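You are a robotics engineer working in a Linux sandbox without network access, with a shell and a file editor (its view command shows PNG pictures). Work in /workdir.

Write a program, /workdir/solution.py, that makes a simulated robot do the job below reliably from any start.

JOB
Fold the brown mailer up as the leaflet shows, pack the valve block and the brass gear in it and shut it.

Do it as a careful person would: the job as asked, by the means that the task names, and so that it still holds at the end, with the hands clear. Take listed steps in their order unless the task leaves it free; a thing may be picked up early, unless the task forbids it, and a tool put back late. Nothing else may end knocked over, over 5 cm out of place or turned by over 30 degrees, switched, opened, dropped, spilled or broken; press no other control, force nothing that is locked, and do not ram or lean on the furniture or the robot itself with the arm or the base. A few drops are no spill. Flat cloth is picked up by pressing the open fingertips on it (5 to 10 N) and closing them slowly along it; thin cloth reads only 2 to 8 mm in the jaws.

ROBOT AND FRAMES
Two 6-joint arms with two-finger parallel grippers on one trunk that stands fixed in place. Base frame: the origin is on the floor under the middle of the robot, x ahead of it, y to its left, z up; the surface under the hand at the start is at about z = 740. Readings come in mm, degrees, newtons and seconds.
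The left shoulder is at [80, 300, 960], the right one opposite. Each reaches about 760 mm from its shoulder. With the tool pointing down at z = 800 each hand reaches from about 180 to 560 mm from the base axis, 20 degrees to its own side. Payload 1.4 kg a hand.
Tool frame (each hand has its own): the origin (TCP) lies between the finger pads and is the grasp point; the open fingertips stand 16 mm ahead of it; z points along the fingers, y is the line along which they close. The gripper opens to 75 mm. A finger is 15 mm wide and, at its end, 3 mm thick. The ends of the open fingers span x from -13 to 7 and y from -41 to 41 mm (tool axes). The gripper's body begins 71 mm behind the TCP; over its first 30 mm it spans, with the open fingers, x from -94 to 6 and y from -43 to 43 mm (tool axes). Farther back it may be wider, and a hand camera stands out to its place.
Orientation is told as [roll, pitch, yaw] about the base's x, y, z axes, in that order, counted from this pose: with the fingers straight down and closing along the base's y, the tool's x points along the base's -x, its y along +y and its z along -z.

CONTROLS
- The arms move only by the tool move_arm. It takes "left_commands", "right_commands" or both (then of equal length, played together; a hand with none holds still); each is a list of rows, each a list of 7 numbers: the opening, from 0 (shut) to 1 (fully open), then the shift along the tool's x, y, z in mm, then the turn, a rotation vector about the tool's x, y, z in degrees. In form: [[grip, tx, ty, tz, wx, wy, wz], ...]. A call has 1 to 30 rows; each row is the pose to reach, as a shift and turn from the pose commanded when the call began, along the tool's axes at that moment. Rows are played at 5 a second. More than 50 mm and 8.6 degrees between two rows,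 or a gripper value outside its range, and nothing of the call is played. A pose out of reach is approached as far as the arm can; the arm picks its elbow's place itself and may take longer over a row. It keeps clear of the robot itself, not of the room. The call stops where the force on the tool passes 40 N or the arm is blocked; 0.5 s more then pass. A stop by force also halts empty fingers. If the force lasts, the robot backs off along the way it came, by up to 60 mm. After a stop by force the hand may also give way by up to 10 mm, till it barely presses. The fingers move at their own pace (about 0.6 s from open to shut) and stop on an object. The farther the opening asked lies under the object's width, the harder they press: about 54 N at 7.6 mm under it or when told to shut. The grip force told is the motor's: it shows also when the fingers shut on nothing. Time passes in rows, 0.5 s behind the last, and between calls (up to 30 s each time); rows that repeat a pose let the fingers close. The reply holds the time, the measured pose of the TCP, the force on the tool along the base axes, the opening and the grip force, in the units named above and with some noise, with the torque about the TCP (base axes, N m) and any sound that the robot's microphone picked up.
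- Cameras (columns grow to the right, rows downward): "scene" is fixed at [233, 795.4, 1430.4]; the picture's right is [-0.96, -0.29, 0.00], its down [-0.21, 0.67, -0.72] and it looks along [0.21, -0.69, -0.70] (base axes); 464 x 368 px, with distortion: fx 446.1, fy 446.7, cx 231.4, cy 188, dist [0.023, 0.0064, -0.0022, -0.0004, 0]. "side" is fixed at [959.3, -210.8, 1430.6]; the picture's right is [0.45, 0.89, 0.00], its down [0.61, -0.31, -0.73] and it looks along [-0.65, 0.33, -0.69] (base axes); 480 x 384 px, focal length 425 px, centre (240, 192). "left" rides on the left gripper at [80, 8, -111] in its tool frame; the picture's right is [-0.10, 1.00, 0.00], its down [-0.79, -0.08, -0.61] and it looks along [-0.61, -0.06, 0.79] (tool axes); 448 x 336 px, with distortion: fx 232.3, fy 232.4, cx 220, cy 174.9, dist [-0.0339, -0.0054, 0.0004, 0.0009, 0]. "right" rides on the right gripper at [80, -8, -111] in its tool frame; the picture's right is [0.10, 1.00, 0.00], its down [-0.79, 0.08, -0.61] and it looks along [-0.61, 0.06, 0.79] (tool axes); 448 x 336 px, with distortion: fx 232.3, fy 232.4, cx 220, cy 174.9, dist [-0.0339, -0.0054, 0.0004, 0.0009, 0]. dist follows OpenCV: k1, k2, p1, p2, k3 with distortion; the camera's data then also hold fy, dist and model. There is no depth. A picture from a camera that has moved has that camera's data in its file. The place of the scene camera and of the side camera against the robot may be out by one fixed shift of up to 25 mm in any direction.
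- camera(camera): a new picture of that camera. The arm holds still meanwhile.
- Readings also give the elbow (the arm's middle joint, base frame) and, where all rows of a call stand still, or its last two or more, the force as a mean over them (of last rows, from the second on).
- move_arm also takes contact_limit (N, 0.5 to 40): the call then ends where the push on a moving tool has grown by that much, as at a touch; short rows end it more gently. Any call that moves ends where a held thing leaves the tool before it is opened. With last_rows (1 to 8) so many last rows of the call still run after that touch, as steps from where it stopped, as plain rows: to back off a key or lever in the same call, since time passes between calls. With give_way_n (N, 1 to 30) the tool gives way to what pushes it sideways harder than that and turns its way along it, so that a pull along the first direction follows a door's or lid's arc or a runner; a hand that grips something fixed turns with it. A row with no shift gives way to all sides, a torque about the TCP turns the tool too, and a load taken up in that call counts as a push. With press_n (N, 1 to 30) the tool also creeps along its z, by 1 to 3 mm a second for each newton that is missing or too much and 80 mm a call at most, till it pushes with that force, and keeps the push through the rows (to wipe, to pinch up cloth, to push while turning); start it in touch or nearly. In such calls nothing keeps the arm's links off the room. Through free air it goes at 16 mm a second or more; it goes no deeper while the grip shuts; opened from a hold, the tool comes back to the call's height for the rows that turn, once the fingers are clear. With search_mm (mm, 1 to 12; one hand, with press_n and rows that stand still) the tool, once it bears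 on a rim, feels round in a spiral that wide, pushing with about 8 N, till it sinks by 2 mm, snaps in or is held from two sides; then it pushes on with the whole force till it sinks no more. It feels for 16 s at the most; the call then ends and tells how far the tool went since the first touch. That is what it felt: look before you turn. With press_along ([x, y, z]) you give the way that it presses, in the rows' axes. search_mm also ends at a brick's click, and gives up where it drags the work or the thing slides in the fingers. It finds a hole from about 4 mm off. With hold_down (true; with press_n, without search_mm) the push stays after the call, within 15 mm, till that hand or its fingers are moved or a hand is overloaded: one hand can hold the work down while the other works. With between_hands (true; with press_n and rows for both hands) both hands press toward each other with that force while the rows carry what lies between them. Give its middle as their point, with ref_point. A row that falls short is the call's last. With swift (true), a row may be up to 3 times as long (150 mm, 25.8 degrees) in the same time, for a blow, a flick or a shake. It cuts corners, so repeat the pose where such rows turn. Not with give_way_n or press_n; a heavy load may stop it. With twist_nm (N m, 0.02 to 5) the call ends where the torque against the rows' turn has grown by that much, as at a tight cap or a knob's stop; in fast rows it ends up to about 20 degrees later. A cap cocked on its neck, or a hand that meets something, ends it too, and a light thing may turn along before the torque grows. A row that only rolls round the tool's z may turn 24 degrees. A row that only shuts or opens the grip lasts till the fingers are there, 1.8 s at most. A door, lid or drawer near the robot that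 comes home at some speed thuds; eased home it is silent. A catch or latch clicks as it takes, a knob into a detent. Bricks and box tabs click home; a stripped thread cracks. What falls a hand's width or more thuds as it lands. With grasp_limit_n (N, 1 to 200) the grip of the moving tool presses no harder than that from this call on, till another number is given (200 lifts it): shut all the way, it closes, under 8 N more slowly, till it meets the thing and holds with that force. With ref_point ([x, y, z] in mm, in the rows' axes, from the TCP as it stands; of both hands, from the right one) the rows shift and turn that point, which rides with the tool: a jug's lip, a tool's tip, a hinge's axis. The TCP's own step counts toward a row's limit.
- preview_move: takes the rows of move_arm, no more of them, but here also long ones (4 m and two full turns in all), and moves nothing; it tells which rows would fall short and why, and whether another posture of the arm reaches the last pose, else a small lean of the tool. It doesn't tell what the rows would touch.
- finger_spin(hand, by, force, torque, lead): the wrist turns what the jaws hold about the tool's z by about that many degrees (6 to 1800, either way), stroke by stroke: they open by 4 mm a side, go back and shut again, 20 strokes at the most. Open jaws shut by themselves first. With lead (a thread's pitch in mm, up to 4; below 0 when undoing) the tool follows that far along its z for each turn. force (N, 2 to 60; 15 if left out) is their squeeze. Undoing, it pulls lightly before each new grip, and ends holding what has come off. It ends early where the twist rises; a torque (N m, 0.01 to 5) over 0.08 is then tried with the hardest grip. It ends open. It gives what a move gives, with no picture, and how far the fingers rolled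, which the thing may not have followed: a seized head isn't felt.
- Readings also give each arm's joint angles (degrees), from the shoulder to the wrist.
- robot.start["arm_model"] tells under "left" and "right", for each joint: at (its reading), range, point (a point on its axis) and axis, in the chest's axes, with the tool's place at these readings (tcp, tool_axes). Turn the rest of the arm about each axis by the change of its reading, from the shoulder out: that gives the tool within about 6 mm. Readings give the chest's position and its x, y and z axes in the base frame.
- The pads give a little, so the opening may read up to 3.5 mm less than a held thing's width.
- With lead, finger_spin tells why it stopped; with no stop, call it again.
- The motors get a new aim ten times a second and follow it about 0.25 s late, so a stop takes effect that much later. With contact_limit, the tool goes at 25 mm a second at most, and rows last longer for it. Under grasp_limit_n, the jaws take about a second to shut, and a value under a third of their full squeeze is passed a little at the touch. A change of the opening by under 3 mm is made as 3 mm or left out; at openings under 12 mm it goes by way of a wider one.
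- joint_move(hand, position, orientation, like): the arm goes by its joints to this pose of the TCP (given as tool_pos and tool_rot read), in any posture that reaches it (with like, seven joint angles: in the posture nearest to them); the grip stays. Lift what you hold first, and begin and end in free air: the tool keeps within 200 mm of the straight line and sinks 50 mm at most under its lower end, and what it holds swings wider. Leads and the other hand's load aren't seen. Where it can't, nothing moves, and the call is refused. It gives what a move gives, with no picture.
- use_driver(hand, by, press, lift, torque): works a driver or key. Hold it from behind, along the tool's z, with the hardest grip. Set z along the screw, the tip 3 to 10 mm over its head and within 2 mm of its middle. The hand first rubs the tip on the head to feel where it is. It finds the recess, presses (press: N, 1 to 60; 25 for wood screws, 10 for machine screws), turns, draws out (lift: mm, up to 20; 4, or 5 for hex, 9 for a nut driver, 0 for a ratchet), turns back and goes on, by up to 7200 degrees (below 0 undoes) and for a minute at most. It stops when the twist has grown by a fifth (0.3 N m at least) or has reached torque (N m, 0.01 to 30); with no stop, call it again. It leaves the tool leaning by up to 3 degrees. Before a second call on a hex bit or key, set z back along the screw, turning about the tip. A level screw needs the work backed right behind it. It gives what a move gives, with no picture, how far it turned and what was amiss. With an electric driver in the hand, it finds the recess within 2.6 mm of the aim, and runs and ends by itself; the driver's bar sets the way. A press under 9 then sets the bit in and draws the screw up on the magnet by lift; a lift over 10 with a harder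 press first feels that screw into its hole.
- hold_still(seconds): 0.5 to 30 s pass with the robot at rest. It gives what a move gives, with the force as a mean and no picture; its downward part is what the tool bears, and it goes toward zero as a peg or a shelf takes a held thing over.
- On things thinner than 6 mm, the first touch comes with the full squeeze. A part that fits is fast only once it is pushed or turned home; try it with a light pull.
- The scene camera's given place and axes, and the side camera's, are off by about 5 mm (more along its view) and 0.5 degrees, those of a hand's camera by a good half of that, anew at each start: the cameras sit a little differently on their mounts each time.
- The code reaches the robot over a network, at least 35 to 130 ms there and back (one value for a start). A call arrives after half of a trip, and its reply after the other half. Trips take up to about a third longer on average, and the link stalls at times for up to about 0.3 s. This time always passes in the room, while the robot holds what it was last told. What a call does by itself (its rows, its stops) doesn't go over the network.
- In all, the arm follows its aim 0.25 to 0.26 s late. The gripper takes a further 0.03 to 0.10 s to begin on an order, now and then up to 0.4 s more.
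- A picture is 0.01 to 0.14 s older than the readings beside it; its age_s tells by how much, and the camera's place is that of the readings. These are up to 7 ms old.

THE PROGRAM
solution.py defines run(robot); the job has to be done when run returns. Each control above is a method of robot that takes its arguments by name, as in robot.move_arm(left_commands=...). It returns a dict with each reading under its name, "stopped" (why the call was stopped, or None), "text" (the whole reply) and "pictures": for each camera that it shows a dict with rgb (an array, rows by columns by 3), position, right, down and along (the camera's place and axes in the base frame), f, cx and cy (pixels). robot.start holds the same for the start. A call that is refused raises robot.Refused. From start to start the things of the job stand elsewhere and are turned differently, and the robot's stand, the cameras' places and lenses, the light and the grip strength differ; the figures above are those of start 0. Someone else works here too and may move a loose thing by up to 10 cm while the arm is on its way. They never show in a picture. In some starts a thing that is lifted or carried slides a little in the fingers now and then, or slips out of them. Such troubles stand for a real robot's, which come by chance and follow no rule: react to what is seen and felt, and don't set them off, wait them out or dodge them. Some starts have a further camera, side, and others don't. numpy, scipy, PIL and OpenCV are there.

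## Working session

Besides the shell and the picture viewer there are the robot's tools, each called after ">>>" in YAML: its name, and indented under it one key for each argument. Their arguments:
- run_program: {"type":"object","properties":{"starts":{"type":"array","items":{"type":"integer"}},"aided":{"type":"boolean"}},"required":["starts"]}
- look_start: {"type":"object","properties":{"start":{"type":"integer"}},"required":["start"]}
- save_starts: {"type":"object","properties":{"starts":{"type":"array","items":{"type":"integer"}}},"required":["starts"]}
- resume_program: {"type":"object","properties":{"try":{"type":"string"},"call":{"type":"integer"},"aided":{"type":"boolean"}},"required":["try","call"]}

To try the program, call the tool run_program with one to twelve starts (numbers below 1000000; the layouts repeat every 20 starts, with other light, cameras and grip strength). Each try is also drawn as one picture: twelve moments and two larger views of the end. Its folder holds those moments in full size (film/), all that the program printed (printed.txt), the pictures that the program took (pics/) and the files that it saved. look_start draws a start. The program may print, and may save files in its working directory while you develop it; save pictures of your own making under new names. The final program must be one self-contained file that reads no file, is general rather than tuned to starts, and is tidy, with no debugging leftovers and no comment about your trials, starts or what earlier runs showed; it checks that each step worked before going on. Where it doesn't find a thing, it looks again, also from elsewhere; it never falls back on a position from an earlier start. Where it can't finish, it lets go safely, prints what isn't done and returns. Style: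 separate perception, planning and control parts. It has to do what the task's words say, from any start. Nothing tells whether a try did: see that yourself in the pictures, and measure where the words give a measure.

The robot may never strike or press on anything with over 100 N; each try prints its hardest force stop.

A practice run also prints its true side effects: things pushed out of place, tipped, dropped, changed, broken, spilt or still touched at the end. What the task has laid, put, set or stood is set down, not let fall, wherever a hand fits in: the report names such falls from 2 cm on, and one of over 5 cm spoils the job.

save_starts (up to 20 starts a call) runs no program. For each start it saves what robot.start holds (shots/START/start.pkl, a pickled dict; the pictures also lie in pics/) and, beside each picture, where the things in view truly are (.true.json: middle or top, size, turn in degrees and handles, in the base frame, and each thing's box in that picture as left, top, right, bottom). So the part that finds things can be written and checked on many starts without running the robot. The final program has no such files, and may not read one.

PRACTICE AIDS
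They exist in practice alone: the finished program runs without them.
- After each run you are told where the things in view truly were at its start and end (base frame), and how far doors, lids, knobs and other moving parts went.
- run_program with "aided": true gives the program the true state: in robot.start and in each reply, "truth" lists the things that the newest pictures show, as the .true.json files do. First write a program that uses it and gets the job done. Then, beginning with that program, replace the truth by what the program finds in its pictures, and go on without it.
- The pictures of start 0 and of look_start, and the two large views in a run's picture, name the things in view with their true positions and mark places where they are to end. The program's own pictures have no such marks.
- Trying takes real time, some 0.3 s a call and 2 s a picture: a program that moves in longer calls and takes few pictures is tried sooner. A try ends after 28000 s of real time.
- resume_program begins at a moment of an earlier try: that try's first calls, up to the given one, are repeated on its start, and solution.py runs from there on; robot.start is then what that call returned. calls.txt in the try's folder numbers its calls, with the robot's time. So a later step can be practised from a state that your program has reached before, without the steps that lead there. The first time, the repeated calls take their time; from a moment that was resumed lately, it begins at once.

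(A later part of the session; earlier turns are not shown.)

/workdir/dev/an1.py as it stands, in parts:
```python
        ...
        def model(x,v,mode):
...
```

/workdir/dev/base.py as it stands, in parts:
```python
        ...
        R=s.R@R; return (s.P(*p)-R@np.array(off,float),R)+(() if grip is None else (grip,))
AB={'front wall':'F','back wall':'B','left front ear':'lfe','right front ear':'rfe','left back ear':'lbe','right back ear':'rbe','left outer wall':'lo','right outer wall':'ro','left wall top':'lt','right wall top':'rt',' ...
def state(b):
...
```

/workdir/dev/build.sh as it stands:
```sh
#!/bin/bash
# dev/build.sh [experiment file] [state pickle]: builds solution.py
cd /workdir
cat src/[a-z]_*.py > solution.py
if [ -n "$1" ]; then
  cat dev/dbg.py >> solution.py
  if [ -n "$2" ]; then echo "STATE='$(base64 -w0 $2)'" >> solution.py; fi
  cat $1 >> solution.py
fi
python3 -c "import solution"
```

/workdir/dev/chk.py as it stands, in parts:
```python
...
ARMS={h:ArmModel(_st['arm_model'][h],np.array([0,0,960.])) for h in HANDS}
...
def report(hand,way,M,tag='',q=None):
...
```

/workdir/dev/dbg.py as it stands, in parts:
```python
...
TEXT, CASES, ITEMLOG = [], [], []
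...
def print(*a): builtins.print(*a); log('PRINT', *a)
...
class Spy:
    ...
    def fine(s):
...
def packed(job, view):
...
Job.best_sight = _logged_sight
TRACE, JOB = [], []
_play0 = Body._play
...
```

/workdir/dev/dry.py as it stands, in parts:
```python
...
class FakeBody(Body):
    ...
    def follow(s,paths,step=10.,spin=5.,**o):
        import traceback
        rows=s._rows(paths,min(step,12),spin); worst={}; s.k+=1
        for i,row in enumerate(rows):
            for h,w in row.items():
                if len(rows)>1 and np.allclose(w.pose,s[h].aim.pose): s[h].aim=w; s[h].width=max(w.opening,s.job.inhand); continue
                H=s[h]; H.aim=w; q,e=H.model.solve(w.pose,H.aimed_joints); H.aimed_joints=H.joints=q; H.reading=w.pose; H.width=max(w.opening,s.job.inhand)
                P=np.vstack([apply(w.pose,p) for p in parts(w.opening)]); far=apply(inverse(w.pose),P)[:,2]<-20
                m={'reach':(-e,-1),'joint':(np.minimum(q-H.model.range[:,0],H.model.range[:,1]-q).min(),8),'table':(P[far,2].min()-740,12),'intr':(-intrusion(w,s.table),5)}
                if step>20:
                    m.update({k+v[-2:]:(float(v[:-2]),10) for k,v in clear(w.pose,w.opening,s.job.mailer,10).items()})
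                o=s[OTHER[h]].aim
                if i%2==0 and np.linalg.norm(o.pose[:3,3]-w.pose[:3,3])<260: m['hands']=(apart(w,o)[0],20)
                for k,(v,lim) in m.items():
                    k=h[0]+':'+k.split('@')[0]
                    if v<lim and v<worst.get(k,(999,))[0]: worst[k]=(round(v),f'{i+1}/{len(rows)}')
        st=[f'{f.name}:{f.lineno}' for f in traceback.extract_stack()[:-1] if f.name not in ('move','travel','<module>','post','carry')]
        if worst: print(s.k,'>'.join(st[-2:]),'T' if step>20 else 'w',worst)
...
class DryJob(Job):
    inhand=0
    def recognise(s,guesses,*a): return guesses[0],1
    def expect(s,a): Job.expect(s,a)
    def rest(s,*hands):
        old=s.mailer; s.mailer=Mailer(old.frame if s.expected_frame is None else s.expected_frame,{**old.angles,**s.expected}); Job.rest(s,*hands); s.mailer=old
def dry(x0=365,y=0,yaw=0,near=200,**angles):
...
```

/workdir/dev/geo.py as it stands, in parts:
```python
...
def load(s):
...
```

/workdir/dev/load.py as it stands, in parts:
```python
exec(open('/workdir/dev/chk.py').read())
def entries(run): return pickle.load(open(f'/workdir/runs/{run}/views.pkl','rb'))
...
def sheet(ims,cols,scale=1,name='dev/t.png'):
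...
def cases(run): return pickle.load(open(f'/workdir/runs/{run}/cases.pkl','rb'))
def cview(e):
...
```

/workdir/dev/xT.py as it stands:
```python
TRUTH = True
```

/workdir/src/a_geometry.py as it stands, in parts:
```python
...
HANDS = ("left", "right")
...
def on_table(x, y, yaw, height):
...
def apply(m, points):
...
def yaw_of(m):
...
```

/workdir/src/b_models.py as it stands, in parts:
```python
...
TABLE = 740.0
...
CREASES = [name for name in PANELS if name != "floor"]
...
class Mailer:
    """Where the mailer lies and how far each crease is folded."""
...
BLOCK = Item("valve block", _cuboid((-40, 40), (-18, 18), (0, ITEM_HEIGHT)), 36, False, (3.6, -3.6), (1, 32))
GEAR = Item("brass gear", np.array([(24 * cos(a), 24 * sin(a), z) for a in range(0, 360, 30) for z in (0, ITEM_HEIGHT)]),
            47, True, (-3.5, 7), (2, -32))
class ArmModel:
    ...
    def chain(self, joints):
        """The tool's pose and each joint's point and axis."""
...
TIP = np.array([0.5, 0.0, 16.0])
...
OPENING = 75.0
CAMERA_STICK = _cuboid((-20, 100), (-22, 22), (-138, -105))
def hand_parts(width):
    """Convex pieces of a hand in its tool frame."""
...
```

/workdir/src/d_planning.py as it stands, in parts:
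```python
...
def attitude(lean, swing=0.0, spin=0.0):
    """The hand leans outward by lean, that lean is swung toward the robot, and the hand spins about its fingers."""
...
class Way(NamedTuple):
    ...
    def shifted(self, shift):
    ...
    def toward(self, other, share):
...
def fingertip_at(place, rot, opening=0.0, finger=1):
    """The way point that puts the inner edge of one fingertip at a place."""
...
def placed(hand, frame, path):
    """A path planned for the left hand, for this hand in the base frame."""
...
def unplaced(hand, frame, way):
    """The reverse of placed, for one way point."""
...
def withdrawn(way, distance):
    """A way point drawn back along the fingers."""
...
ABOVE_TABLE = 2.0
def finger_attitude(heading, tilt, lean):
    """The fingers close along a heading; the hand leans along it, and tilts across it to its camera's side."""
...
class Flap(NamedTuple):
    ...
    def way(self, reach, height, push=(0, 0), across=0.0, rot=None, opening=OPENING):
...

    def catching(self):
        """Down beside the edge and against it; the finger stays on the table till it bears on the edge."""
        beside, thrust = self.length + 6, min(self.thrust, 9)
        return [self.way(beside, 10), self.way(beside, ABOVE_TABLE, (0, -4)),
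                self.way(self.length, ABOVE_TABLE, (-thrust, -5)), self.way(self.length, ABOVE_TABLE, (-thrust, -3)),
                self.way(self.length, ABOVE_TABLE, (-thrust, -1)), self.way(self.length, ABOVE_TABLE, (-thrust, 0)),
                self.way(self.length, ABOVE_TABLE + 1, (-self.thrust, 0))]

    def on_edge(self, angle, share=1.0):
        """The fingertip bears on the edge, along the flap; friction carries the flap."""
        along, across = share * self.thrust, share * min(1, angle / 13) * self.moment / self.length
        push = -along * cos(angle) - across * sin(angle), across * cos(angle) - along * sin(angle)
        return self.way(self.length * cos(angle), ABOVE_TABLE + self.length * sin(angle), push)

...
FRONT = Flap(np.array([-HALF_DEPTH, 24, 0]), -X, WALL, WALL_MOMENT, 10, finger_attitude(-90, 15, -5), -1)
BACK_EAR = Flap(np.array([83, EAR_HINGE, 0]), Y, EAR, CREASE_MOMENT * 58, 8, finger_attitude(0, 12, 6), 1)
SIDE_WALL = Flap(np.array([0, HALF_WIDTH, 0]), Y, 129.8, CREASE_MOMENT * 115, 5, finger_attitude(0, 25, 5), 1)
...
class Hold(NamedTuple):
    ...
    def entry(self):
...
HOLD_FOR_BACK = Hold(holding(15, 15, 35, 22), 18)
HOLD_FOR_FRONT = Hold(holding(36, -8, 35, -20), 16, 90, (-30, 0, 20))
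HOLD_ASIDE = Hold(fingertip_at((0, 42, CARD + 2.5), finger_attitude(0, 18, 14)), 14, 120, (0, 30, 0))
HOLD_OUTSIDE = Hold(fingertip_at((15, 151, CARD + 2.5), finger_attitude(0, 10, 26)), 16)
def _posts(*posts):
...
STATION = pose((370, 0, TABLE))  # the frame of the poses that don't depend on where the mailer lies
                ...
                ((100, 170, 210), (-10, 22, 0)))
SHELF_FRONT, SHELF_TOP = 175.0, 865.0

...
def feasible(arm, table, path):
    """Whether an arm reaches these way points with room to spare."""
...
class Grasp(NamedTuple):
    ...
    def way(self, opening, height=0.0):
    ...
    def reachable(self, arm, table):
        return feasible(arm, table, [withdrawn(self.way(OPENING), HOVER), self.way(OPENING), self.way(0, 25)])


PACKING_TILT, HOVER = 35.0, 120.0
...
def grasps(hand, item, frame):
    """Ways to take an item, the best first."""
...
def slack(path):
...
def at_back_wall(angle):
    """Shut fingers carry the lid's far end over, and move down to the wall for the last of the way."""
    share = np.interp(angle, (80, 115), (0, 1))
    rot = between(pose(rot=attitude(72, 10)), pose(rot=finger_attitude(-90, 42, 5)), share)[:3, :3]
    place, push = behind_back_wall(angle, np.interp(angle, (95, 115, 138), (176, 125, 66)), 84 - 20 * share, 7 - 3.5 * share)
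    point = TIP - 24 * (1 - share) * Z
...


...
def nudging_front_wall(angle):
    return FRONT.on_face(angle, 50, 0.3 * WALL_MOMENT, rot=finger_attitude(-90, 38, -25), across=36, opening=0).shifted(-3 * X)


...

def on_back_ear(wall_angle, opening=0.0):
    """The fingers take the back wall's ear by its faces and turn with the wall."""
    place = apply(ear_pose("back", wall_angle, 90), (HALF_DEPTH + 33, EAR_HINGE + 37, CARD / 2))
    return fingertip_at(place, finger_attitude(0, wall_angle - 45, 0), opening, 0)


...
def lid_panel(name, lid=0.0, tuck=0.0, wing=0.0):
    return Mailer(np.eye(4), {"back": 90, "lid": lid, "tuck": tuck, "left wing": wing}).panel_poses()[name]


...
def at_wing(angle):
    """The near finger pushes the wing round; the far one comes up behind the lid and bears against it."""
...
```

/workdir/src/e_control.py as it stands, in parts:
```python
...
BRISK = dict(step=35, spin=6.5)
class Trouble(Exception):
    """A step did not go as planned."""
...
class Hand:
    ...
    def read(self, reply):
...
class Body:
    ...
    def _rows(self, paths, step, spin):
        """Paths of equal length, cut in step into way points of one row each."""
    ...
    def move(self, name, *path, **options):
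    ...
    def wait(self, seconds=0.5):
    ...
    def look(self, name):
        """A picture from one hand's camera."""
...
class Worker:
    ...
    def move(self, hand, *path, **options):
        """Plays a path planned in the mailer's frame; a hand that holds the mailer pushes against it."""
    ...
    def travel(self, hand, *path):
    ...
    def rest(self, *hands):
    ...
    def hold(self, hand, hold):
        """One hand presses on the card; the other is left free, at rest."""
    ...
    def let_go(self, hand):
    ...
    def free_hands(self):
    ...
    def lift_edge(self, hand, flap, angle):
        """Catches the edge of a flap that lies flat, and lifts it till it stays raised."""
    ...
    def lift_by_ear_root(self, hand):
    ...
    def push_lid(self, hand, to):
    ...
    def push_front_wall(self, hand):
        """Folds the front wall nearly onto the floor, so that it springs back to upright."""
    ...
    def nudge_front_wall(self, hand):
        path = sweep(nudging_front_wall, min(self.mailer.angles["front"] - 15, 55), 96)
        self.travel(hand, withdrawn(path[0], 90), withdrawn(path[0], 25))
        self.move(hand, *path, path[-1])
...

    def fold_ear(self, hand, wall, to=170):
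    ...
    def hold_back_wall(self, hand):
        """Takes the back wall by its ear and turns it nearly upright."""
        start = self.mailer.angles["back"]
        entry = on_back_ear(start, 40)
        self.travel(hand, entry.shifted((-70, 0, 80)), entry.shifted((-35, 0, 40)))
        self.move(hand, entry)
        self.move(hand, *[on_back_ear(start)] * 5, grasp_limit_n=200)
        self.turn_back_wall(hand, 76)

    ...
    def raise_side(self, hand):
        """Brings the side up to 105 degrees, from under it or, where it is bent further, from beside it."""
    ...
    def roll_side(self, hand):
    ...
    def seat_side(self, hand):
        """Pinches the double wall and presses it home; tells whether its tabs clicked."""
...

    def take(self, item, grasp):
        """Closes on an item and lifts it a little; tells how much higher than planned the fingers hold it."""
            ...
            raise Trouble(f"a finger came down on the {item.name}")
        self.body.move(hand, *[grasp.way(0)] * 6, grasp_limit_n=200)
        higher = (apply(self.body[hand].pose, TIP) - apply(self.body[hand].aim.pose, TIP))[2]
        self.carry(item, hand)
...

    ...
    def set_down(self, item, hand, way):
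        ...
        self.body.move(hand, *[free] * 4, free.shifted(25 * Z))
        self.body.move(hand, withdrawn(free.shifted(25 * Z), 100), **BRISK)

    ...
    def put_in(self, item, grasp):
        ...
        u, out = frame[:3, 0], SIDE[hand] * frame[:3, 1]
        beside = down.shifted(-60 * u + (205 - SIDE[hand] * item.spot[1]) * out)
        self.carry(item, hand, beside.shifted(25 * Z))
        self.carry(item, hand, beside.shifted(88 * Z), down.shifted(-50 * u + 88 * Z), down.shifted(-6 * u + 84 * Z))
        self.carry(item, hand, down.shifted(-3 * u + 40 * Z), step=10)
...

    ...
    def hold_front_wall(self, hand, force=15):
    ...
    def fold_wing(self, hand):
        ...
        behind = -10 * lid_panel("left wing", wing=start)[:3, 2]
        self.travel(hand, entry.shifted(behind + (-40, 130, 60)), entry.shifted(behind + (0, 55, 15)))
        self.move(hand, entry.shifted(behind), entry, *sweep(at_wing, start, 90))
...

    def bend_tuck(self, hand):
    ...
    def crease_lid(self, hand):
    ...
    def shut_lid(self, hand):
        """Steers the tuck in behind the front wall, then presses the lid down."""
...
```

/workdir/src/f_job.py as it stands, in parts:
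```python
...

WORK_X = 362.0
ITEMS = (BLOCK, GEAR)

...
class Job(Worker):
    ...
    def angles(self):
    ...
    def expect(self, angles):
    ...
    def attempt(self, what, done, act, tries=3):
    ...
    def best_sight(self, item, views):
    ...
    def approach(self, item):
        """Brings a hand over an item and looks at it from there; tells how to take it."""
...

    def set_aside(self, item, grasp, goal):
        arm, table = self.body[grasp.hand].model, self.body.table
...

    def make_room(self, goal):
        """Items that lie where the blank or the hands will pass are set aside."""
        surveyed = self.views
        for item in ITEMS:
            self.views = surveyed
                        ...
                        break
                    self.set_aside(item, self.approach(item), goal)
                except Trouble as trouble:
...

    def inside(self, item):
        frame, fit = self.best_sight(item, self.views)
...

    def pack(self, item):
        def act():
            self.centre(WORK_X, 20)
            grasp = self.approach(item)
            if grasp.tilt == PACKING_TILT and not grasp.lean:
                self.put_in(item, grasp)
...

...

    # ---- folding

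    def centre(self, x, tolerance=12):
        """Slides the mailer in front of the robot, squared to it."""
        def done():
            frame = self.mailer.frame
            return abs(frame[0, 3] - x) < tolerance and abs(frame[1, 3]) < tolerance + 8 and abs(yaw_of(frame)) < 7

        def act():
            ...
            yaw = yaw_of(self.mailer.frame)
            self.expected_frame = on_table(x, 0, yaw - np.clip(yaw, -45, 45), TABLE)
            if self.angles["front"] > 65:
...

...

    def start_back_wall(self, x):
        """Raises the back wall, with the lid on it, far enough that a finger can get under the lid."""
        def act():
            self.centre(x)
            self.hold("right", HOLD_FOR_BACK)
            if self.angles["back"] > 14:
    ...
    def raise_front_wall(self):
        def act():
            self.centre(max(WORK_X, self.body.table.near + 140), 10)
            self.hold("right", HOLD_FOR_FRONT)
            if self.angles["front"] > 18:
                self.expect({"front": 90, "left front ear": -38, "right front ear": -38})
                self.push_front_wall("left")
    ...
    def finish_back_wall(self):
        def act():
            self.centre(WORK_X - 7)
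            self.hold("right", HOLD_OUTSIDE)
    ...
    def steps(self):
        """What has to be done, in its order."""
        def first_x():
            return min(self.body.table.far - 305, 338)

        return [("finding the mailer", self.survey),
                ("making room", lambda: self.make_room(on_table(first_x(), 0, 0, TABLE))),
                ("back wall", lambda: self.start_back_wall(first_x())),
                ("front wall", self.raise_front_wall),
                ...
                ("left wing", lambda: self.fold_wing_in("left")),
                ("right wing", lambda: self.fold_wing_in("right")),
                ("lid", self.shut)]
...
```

```bash
cd /workdir && python3 - <<'EOF'
p='src/d_planning.py'; s=open(p).read()
old=s[s.index("    def catching(self):"):s.index("    def on_edge(")]
new='''    def catching(self):
        """Down on the table beside the edge; the press then eases slowly, till the finger slides against the edge."""
        beside, thrust = self.length + 6, min(self.thrust, 9)
        path = [self.way(beside, 10), self.way(beside, ABOVE_TABLE - 4, (0, -5))]
        path += [self.way(self.length, ABOVE_TABLE - 4 * share, (-thrust, -5 * share)) for share in np.linspace(1, 0, 10)]
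        return path + [self.way(self.length, ABOVE_TABLE + 1, (-self.thrust, 0))]

'''
s=s.replace(old,new); open(p,'w').write(s)
EOF
cat > dev/d21.py <<'EOF'
exec(open('/workdir/dev/dry.py').read())
def need(act,yaw,**ang):
    j=dry(340,0,yaw,**ang); R=[]
    def follow(paths,step=10,spin=5,**o):
        for row in j.body._rows(paths,12,5):
            for h,w in row.items(): j.body[h].aim=w; R.append(w)
    j.body.follow=follow; j.body['left'].width=3; act(j)
    P=np.vstack([apply(w.pose,np.vstack(hand_parts(w.opening)+[CAMERA_STICK])) for w in R])
    lo=340+175-P[P[:,2]<865][:,0].min(); Q=P[np.abs(P[:,1])<320]; k=(Q[:,0]-0.4*(Q[:,2]-740)).argmax()
    return f'x0>{lo:.0f} K>{Q[k,0]-0.4*(Q[k,2]-740)-340:.0f}({Q[k,1]:.0f},{Q[k,2]-740:.0f})'
if __name__=='__main__':
  for n,act,ang in (('holdback',lambda j:j.hold('right',HOLD_FOR_BACK),{}),('ear',lambda j:j.lift_edge('left',BACK_EAR,58),{}),('root',lambda j:j.lift_by_ear_root('left'),{}),
     ('lid85',lambda j:j.push_lid('left',85),dict(back=23)),('outside',lambda j:j.hold('right',HOLD_OUTSIDE),{}),('lid118',lambda j:j.push_lid('left',118),dict(back=32)),
     ('holdfront',lambda j:j.hold('right',HOLD_FOR_FRONT),{}),('front',lambda j:j.lift_edge('left',FRONT,80),{}),('push',lambda j:j.push_front_wall('left'),dict(front=38)),
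     ('aside',lambda j:j.hold('right',HOLD_ASIDE),{}),('bear',lambda j:j.fold_ear('left','back'),dict(back=44)),('fear',lambda j:j.fold_ear('left','front'),dict(front=90,left_front_ear=-37)),
     ('nudge',lambda j:j.nudge_front_wall('left'),dict(front=72)),('side',lambda j:(j.lift_edge('left',SIDE_WALL,48),j.raise_side('left'),j.roll_side('left'),j.seat_side('left')),{}),('holdbw',lambda j:j.hold_back_wall('left'),dict(back=43)),
     ('pinchfront',lambda j:(j.hold_front_wall('left'),j.let_go('left')),{}),('wing',lambda j:j.fold_wing('left'),{}),('tuck',lambda j:(j.bend_tuck('left'),j.crease_lid('left')),{}),('shut',lambda j:j.shut_lid('left'),dict(lid=26,tuck=82))):
    print(n,[need(act,y,**ang) for y in (-5,0,5)])
EOF
python3 dev/d21.py
```

```text
holdback ['x0>265 K>15(-21,5)', 'x0>256 K>17(-20,5)', 'x0>255 K>19(-18,5)']
ear ['x0>206 K>138(176,86)', 'x0>214 K>122(190,86)', 'x0>227 K>111(67,99)']
root ['x0>259 K>193(179,13)', 'x0>271 K>176(196,13)', 'x0>283 K>159(211,13)']
lid85 ['x0>105 K>324(245,17)', 'x0>128 K>302(273,17)', 'x0>153 K>285(199,17)']
outside ['x0>305 K>43(-222,73)', 'x0>285 K>62(-215,73)', 'x0>265 K>82(-227,78)']
lid118 ['x0>172 K>304(246,46)', 'x0>179 K>281(273,46)', 'x0>186 K>265(199,46)']
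holdfront ['x0>172 K>81(25,107)', 'x0>169 K>80(-46,53)', 'x0>166 K>86(-103,146)']
front ['x0>341 K>-15(28,69)', 'x0>338 K>-17(29,69)', 'x0>340 K>-20(30,69)']
push ['x0>331 K>15(49,18)', 'x0>328 K>11(51,18)', 'x0>332 K>6(52,18)']
aside ['x0>329 K>17(-98,94)', 'x0>321 K>26(-93,94)', 'x0>313 K>33(-87,94)']
bear ['x0>282 K>181(233,23)', 'x0>295 K>160(249,23)', 'x0>307 K>137(262,23)']
fear ['x0>316 K>13(149,80)', 'x0>335 K>0(150,81)', 'x0>354 K>-13(149,81)']
nudge ['x0>338 K>-65(262,285)', 'x0>352 K>-65(263,285)', 'x0>365 K>-65(263,285)']
side ['x0>342 K>94(319,20)', 'x0>348 K>61(307,29)', 'x0>359 K>34(312,29)']
holdbw ['x0>304 K>112(130,122)', 'x0>311 K>100(115,122)', 'x0>321 K>95(60,122)']
pinchfront ['x0>280 K>-44(67,99)', 'x0>282 K>-50(30,35)', 'x0>288 K>-52(27,35)']
wing ['x0>159 K>79(270,110)', 'x0>171 K>57(195,163)', 'x0>182 K>40(205,163)']
tuck ['x0>309 K>23(57,227)', 'x0>309 K>17(67,227)', 'x0>308 K>14(32,166)']
shut ['x0>276 K>-19(55,218)', 'x0>283 K>-23(26,153)', 'x0>288 K>-26(29,153)']
```

```bash
cd /workdir && python3 - <<'EOF'
p='src/d_planning.py'; s=open(p).read()
s=s.replace("attitude(72, 10)","attitude(72, np.interp(angle, (25, 70), (17, 10)))").replace("np.interp(angle, (95, 115, 138), (176, 125, 66))","np.interp(angle, (25, 95, 115, 138), (180, 176, 125, 66))")
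open(p,'w').write(s)
p='src/f_job.py'; s=open(p).read()
s=s.replace("WORK_X = 362.0\n","WORK_SPAN = (359.0, 385.0)  # the mailer's distance at which the hands have room and reach\n")
s=s.replace('''    def centre(self, x, tolerance=12):
        """Slides the mailer in front of the robot, squared to it."""
        def done():
            frame = self.mailer.frame
            return abs(frame[0, 3] - x) < tolerance and abs(frame[1, 3]) < tolerance + 8 and abs(yaw_of(frame)) < 7
''','''    def centre(self, span=WORK_SPAN):
        """Slides the mailer in front of the robot, squared to it."""
        def done():
            frame = self.mailer.frame
            return span[0] < frame[0, 3] < span[1] and abs(frame[1, 3]) < 25 and abs(yaw_of(frame)) < 4.5
''').replace("on_table(x, 0, yaw - np.clip","on_table(np.mean(span), 0, yaw - np.clip")
s=s.replace("self.centre(WORK_X, 20)","self.centre()")
s=s.replace('''    def start_back_wall(self, x):''','''    def first_span(self):
        """Where the flat blank has room between the robot and the leaflet."""
        farthest = min(self.body.table.far - 292, 350)
        return max(farthest - 36, min(farthest - 16, 282)), farthest

    def start_back_wall(self):''').replace("            self.centre(x)\n","            self.centre(self.first_span())\n")
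s=s.replace("self.centre(max(WORK_X, self.body.table.near + 140), 10)","self.centre(max(348, self.body.table.near + 130) + np.array([0, 28]))")
s=s.replace("self.centre(WORK_X - 7)","self.centre(min(370, self.body.table.far - 270) - np.array([24, 0]))")
s=s.replace('''        def first_x():
            return min(self.body.table.far - 305, 338)

''','').replace("lambda: self.make_room(on_table(first_x(), 0, 0, TABLE))","self.make_room").replace("lambda: self.start_back_wall(first_x())","self.start_back_wall")
s=s.replace('''    def make_room(self, goal):''','''    def make_room(self):''').replace("        surveyed = self.views\n","        surveyed, goal = self.views, on_table(np.mean(self.first_span()), 0, 0, TABLE)\n")
s=s.replace('''        def act():
            self.hold("left", HOLD_ASIDE)
            self.expect({"front": 90})''','''        def act():
            self.centre()
            self.hold("left", HOLD_ASIDE)
            self.expect({"front": 90})''')
open(p,'w').write(s)
p='dev/dry.py'; s=open(p).read(); s=s.replace("inhand=0","inhand=3").replace("'joint':(np.minimum(q-H.model.range[:,0],H.model.range[:,1]-q).min(),8)","'joint':(np.minimum(q-H.model.range[:,0],H.model.range[:,1]-q).min(),6),'stretch':(H.model.stretch-np.linalg.norm(H.model.chain(q)[1][3]-H.model.points[1]),8)"); open(p,'w').write(s)
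EOF
python3 dev/d21.py | grep lid
cat > dev/d22.py <<'EOF'
exec(open('/workdir/dev/dry.py').read())
import sys
for end,y,yaw in ((1,-20,-4.4),(1,20,4.4),(0,-20,4.4),(0,20,-4.4)):
    j=dry(379,4,-8); print('#####',end,y,yaw)
    def centre(span=WORK_SPAN):
        f=on_table(span[end],y,yaw,TABLE)
        if not np.allclose(f,j.mailer.frame): j.free_hands(); j.mailer=Mailer(f,j.angles)
    j.centre=centre
    for name,step in j.steps()[2:]:
        if name not in('gear','valve block'): step()
EOF
python3 dev/d22.py | grep "####\|reach\|joint\|stretch\|intr': (-" | cut -c1-170
```

```text
lid85 ['x0>110 K>317(255,19)', 'x0>134 K>293(282,19)', 'x0>159 K>276(208,19)']
lid118 ['x0>172 K>296(256,48)', 'x0>179 K>272(282,48)', 'x0>186 K>255(207,48)']
##### 1 -20 -4.4
##### 1 20 4.4
134 act:288>hold_back_wall:306 T {'r:joint': (2, '26/26'), 'r:stretch': (3, '26/26')}
135 act:288>hold_back_wall:307 w {'r:joint': (0, '2/6'), 'r:stretch': (-8, '3/6'), 'r:reach': (-64, '5/6')}
137 hold_back_wall:309>turn_back_wall:312 w {'r:joint': (4, '2/13'), 'r:stretch': (-5, '2/13')}
##### 0 -20 4.4
245 act:305>fold_wing:411 T {'r:joint': (1, '10/19')}
##### 0 20 -4.4
111 act:262>nudge_front_wall:284 T {'r:intr': (-6, '26/26')}
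112 act:262>nudge_front_wall:285 w {'r:intr': (-3, '1/10')}
113 act:262>nudge_front_wall:286 w {'r:intr': (-4, '8/12')}
231 act:305>fold_wing:411 T {'l:joint': (1, '10/19')}
```

```bash
cd /workdir && sed -i 's/WORK_SPAN = (359.0, 385.0)/WORK_SPAN = (357.0, 375.0)/; s/abs(frame\[1, 3\]) < 25 and abs(yaw_of(frame)) < 4.5/abs(frame[1, 3]) < 18 and abs(yaw_of(frame)) < 3.7/' src/f_job.py && sed -i 's/finger_attitude(-90, 38, -25), across=36/finger_attitude(-90, 38, -22), across=36/' src/d_planning.py && sed -i 's/20,-4.4/18,-3.7/g; s/20,4.4/18,3.7/g' dev/d22.py && python3 dev/d22.py | grep "####\|reach\|joint\|stretch\|intr': (-" | cut -c1-170; python3 - <<'EOF'
exec(open('/workdir/dev/chk.py').read())
F=on_table(375,18,3.7,TABLE)
for B in (40,45,60,76,90):
    M=Mailer(F,{'back':B,'front':90,'right back ear':90,'right front ear':90}); report('right',placed('right',F,[on_back_ear(B,40 if B<50 else 3)])[0],M,str(B))
F=on_table(357,18,-3.7,TABLE); M=Mailer(F,{'back':90})
e=slack([at_wing(0)])[0]
R=unplaced('left',F,placed('left',STATION,[REST])[0]); q=None
for w in [R.toward(e.shifted((-30,130,60)),t) for t in (0,.25,.5,.75,1)]+[e.shifted((10,55,15)),e]: q=report('left',placed('left',F,[w])[0],M,'w',q)
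print(ARMS['left'].range.T)
EOF
```

```text
##### 1 -18 -3.7
##### 1 18 3.7
135 act:288>hold_back_wall:307 w {'r:joint': (0, '6/6'), 'r:stretch': (-9, '6/6'), 'r:reach': (-24, '6/6')}
137 hold_back_wall:309>turn_back_wall:312 w {'r:stretch': (6, '2/13')}
##### 0 -18 3.7
245 act:305>fold_wing:411 T {'r:joint': (2, '10/19')}
##### 0 18 -3.7
111 act:262>nudge_front_wall:284 T {'r:intr': (-2, '26/26')}
231 act:305>fold_wing:411 T {'l:joint': (2, '10/19')}
      40 miss=0 q=[28 62 51 71 88 24] marg=17(j3) low=99 xmin=432 xmax=546 
      45 miss=0 q=[29 54 65 61 90 25] marg=27(j3) low=104 xmin=426 xmax=532 
      60 miss=0 q=[32 38 94 35 97 28] marg=53(j3) low=98 xmin=395 xmax=494 rbe:-0@a
      76 miss=0 q=[ 37  28 117   9 106  29] marg=58(j2) low=85 xmin=248 xmax=451 rbe:-0@A
      90 miss=0 q=[ 42  26 132 -16 116  29] marg=43(j2) low=52 xmin=225 xmax=414 rfe:1@a rbe:-0@A
       w miss=0 q=[  2  -4 117  60  83 -42] marg=28(j3) low=235 xmin=999 xmax=399 
       w miss=0 q=[ -3  -1 114  59  71 -58] marg=29(j3) low=228 xmin=999 xmax=412 
       w miss=0 q=[ -8   6 110  61  59 -75] marg=27(j3) low=220 xmin=999 xmax=425 
       w miss=0 q=[-11  16 101  69  49 -94] marg=19(j3) low=201 xmin=999 xmax=440 
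       w miss=0 q=[ -13   29   88   83   41 -116] marg=2(j5) low=172 xmin=999 xmax=462 
       w miss=0 q=[ -1  33  91  61  38 -97] marg=21(j5) low=127 xmin=436 xmax=497 
       w miss=0 q=[  7  30 101  45  38 -84] marg=34(j5) low=112 xmin=422 xmax=483 lw:-5@B
[[-148.  -88.    2.  -88.    2. -118.]
 [ 173.  118.  175.   88.  178.  118.]]
```

```bash
cd /workdir && python3 - <<'EOF'
p='src/d_planning.py'; s=open(p).read()
s=s.replace('''def on_back_ear(wall_angle, opening=0.0):''','''def on_back_ear(wall_angle, opening=0.0, height=0.0):''')
s=s.replace('''    return fingertip_at(place, finger_attitude(0, wall_angle - 45, 0), opening, 0)''','''    return fingertip_at(place + height * (Z - 0.85 * X), finger_attitude(0, wall_angle - 45 + height / 4, 0), opening, 0)''')
open(p,'w').write(s)
p='src/e_control.py'; s=open(p).read()
s=s.replace('''        entry = on_back_ear(start, 40)
        self.travel(hand, entry.shifted((-70, 0, 80)), entry.shifted((-35, 0, 40)))
        self.move(hand, entry)
''','''        self.travel(hand, on_back_ear(start, 40, 80), on_back_ear(start, 40, 40))
        self.move(hand, on_back_ear(start, 40))
''').replace("entry.shifted(behind + (-40, 130, 60))","entry.shifted(behind + (-25, 105, 50))").replace("withdrawn(path[0], 90), withdrawn(path[0], 25))","withdrawn(path[0], 70).shifted(30 * Z), withdrawn(path[0], 10).shifted(15 * Z))")
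open(p,'w').write(s)
EOF
python3 dev/d22.py | grep "####\|reach\|joint\|stretch\|intr': (-\|nudge\|fold_wing\|hold_back" | cut -c1-170
python3 - <<'EOF'
exec(open('/workdir/dev/load.py').read())
C=cases('080_start17'); I=pickle.load(open('/workdir/runs/080_start17/items.pkl','rb'))
sheet([cview(v).rgb for v in C[27]['views']]+[cview(e['view']).rgb for e in I[1:3]],3,1.1)
EOF
```

```text
##### 1 -18 -3.7
111 act:262>nudge_front_wall:284 T {'r:front': (6, '23/23')}
##### 1 18 3.7
111 act:262>nudge_front_wall:284 T {'r:front': (6, '24/24')}
135 act:288>hold_back_wall:306 w {'r:joint': (0, '6/6'), 'r:stretch': (-9, '6/6'), 'r:reach': (-24, '6/6')}
137 hold_back_wall:308>turn_back_wall:311 w {'r:stretch': (6, '2/13')}
##### 0 -18 3.7
111 act:262>nudge_front_wall:284 T {'r:front': (6, '22/22')}
##### 0 18 -3.7
111 act:262>nudge_front_wall:284 T {'r:front': (6, '26/26'), 'r:intr': (3, '26/26')}
112 act:262>nudge_front_wall:285 w {'r:intr': (4, '1/10')}
113 act:262>nudge_front_wall:286 w {'r:intr': (0, '8/12')}
```

View /workdir/dev/t.png

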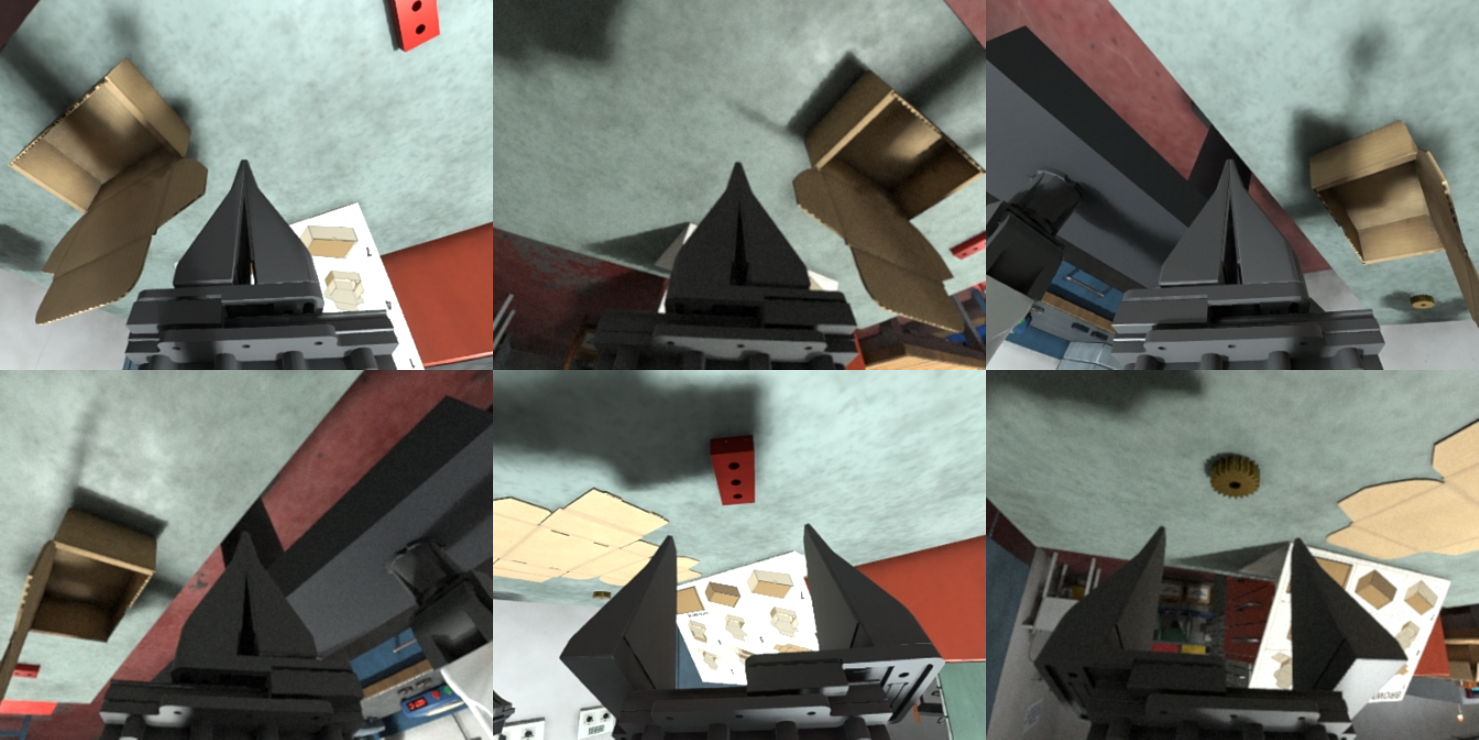

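```bash
cd /workdir && python3 - <<'EOF'
p='src/d_planning.py'; s=open(p).read()
s=s.replace("wall_angle - 45 + height / 4","max(wall_angle - 45, -2) + height / 4")
s=s.replace('''SHELF_FRONT, SHELF_TOP''','''OVER_BOX = _posts(((-40, 150, 150), (-80, 5, 0)), ((-14, 22, 105), (-90, -7, 0)))  # in the mailer's frame
SHELF_FRONT, SHELF_TOP''',1)
s=s.replace("return feasible(arm, table, [withdrawn(self.way(OPENING), HOVER), self.way(OPENING), self.way(0, 25)])",
 "return feasible(arm, table, [withdrawn(self.way(OPENING), back) for back in (HOVER, 100, 80, 60, 0)] + [self.way(0, 25)])")
open(p,'w').write(s)
p='src/e_control.py'; s=open(p).read()
old=s[s.index("    def take(self"):s.index("        self.body.move(hand, *[grasp.way(0)] * 6")]
new='''    def straddle(self, item, grasp):
        """Brings the open fingers down on either side of an item."""
        hand, way = self.body[grasp.hand], grasp.way(min(item.width + 28, OPENING))
        self.body.move(hand.name, withdrawn(way, 35), step=25)
        self.body.move(hand.name, way, way)
        if (apply(hand.pose, TIP) - apply(way.pose, TIP))[2] > 7:
            raise Trouble(f"a finger came down on the {item.name}")

    def take(self, item, grasp):
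        """Closes on an item and lifts it a little; tells how much higher than planned the fingers hold it."""
        hand = grasp.hand
'''
s=s.replace(old,new)
s=s.replace("self.body.move(hand, withdrawn(free.shifted(25 * Z), 100), **BRISK)","self.body.move(hand, withdrawn(free.shifted(65 * Z), 20), withdrawn(free.shifted(65 * Z), 70), **BRISK)")
s=s.replace("down.shifted(-6 * u + 84 * Z))","down.shifted(-6 * u + 84 * Z), step=32)")
open(p,'w').write(s)
p='src/f_job.py'; s=open(p).read()
s=s.replace('''    def set_aside(self, item, grasp, goal):''','''    def reach_for(self, item):
        """Puts the open fingers round an item and makes sure that it is still there."""
        grasp = self.approach(item)
        self.straddle(item, grasp)
        seen, fit = self.best_sight(item, [self.body.look(grasp.hand)])
        if fit > 0.5 and np.linalg.norm((seen - grasp.frame)[:2, 3]) > 8:
            raise Trouble(f"the {item.name} has been moved")
        return grasp

    def set_aside(self, item, grasp, goal):''')
s=s.replace("self.set_aside(item, self.approach(item), goal)","self.set_aside(item, self.reach_for(item), goal)")
old=s[s.index("    def inside(self"):s.index("    # ---- folding")]
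new='''    def look_into_box(self, hand):
        self.travel(hand, *OVER_BOX, OVER_BOX[-1])
        view = self.body.look(hand)
        self.travel(hand, OVER_BOX[0])
        self.rest(hand)
        return view

    def pack(self, item):
        def act():
            self.centre()
            grasp = self.reach_for(item)
            if grasp.tilt == PACKING_TILT and not grasp.lean:
                self.put_in(item, grasp)
                self.packed.add(item.name)
                self.rest(grasp.hand)
                [self.look_into_box(hand) for hand in HANDS]
            else:
                self.set_aside(item, grasp, self.mailer.frame)

        self.attempt(f"packing the {item.name}", lambda: item.name in self.packed, act, 6)

'''
s=s.replace(old,new)
open(p,'w').write(s)
p='dev/dbg.py'; s=open(p).read()
s=s.replace("TRACE, JOB = [], []","""_peek = Job.look_into_box
def _logged_peek(job, hand):
    view = _peek(job, hand); spy = job.body.robot; job.body.wait()
    ITEMLOG.append(dict(n=spy.n, item='box', view=packed(job, view), true={k: spy.T.get(k) for k in ('valve block', 'brass gear')}, frame=spy.fine(), angles=spy.angles(), table=vars(job.body.table)))
    return view
Job.look_into_box = _logged_peek
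TRACE, JOB = [], []""")
open(p,'w').write(s)
EOF
cat > dev/d23.py <<'EOF'
exec(open('/workdir/dev/dry.py').read())
A={k.replace(' ','_'):90 for k in CREASES if k not in('lid','tuck','left wing','right wing')}
for x,y,yaw in ((357,18,-3.7),(375,-18,3.7)):
  j=dry(x,y,yaw,**A); print('##')
  for item,f in ((GEAR,on_table(430,-395,0,TABLE)),(BLOCK,on_table(430,395,0,TABLE)),(GEAR,on_table(358,-400,0,TABLE)),(BLOCK,on_table(412,461,-143,TABLE)),(BLOCK,on_table(593,418,-155,TABLE))):
    h='left' if f[1,3]>0 else 'right'; g=next(g for g in grasps(h,item,f) if g.reachable(ARMS[h],j.body.table)); print(item.name,yaw_of(g.frame),g.tilt,g.lean); j.inhand=item.width
    j.body.move(h,withdrawn(g.way(75),HOVER),**BRISK); j.straddle(item,g); j.put_in(item,g); j.inhand=0; j.rest(h); j.look_into_box(h)
EOF
python3 dev/d23.py; dev/build.sh dev/xT.py
```

```text
##
brass gear 14.999999999999998 35.0 0
6 put_in:395 w {'r:intr': (-39, '22/22')}
7 put_in:396 T {'r:intr': (-39, '1/25')}
11 put_in:398>set_down:383 T {'r:tuck': (7, '1/10')}
valve block 0.0 35.0 0
21 put_in:395 w {'l:intr': (-23, '17/18')}
22 put_in:396 T {'l:intr': (-14, '1/25')}
26 put_in:398>set_down:383 T {'l:tuck': (7, '1/10')}
brass gear 45.0 35.0 0
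36 put_in:395 w {'r:intr': (-39, '20/20')}
37 put_in:396 T {'r:intr': (-39, '1/25')}
41 put_in:398>set_down:383 T {'r:tuck': (7, '1/10')}
valve block 37.0 35.0 0
51 put_in:395 w {'l:intr': (-23, '20/21')}
52 put_in:396 T {'l:intr': (-14, '1/25')}
56 put_in:398>set_down:383 T {'l:tuck': (7, '1/10')}
valve block 25.000000000000004 35.0 0
66 put_in:395 w {'l:intr': (-23, '28/29')}
67 put_in:396 T {'l:intr': (-14, '1/25')}
71 put_in:398>set_down:383 T {'l:tuck': (7, '1/10')}
##
brass gear 14.999999999999998 35.0 0
6 put_in:395 w {'r:intr': (-14, '17/17')}
7 put_in:396 T {'r:intr': (-12, '1/25')}
11 put_in:398>set_down:383 T {'r:tuck': (7, '1/10')}
valve block 0.0 35.0 0
21 put_in:395 w {'l:intr': (-23, '18/21')}
22 put_in:396 T {'l:intr': (-22, '2/25')}
26 put_in:398>set_down:383 T {'l:tuck': (7, '1/10')}
brass gear 45.0 35.0 0
36 put_in:395 w {'r:intr': (-14, '16/16')}
37 put_in:396 T {'r:intr': (-12, '1/25')}
41 put_in:398>set_down:383 T {'r:tuck': (7, '1/10')}
valve block 37.0 35.0 0
51 put_in:395 w {'l:intr': (-23, '22/25')}
52 put_in:396 T {'l:intr': (-22, '2/25')}
56 put_in:398>set_down:383 T {'l:tuck': (7, '1/10')}
valve block 25.000000000000004 35.0 0
66 put_in:395 w {'l:intr': (-23, '30/32')}
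67 put_in:396 T {'l:intr': (-22, '2/25')}
71 put_in:398>set_down:383 T {'l:tuck': (7, '1/10')}
```

```bash
cd /workdir && sed -i 's/down.shifted(-60 \* u + (205/down.shifted(-10 * u + (205/; s/down.shifted(-50 \* u + 88 \* Z), down.shifted(-6 \* u + 84 \* Z), step=32/down.shifted(-6 * u + 86 * Z), step=32/' src/e_control.py && python3 dev/d23.py | grep -v "tuck\|^[bv]"; dev/build.sh dev/xT.py
```

```text
##
6 put_in:395 w {'r:intr': (-8, '20/20')}
7 put_in:396 T {'r:intr': (-8, '1/21')}
36 put_in:395 w {'r:intr': (-8, '19/19')}
37 put_in:396 T {'r:intr': (-8, '1/21')}
##
```

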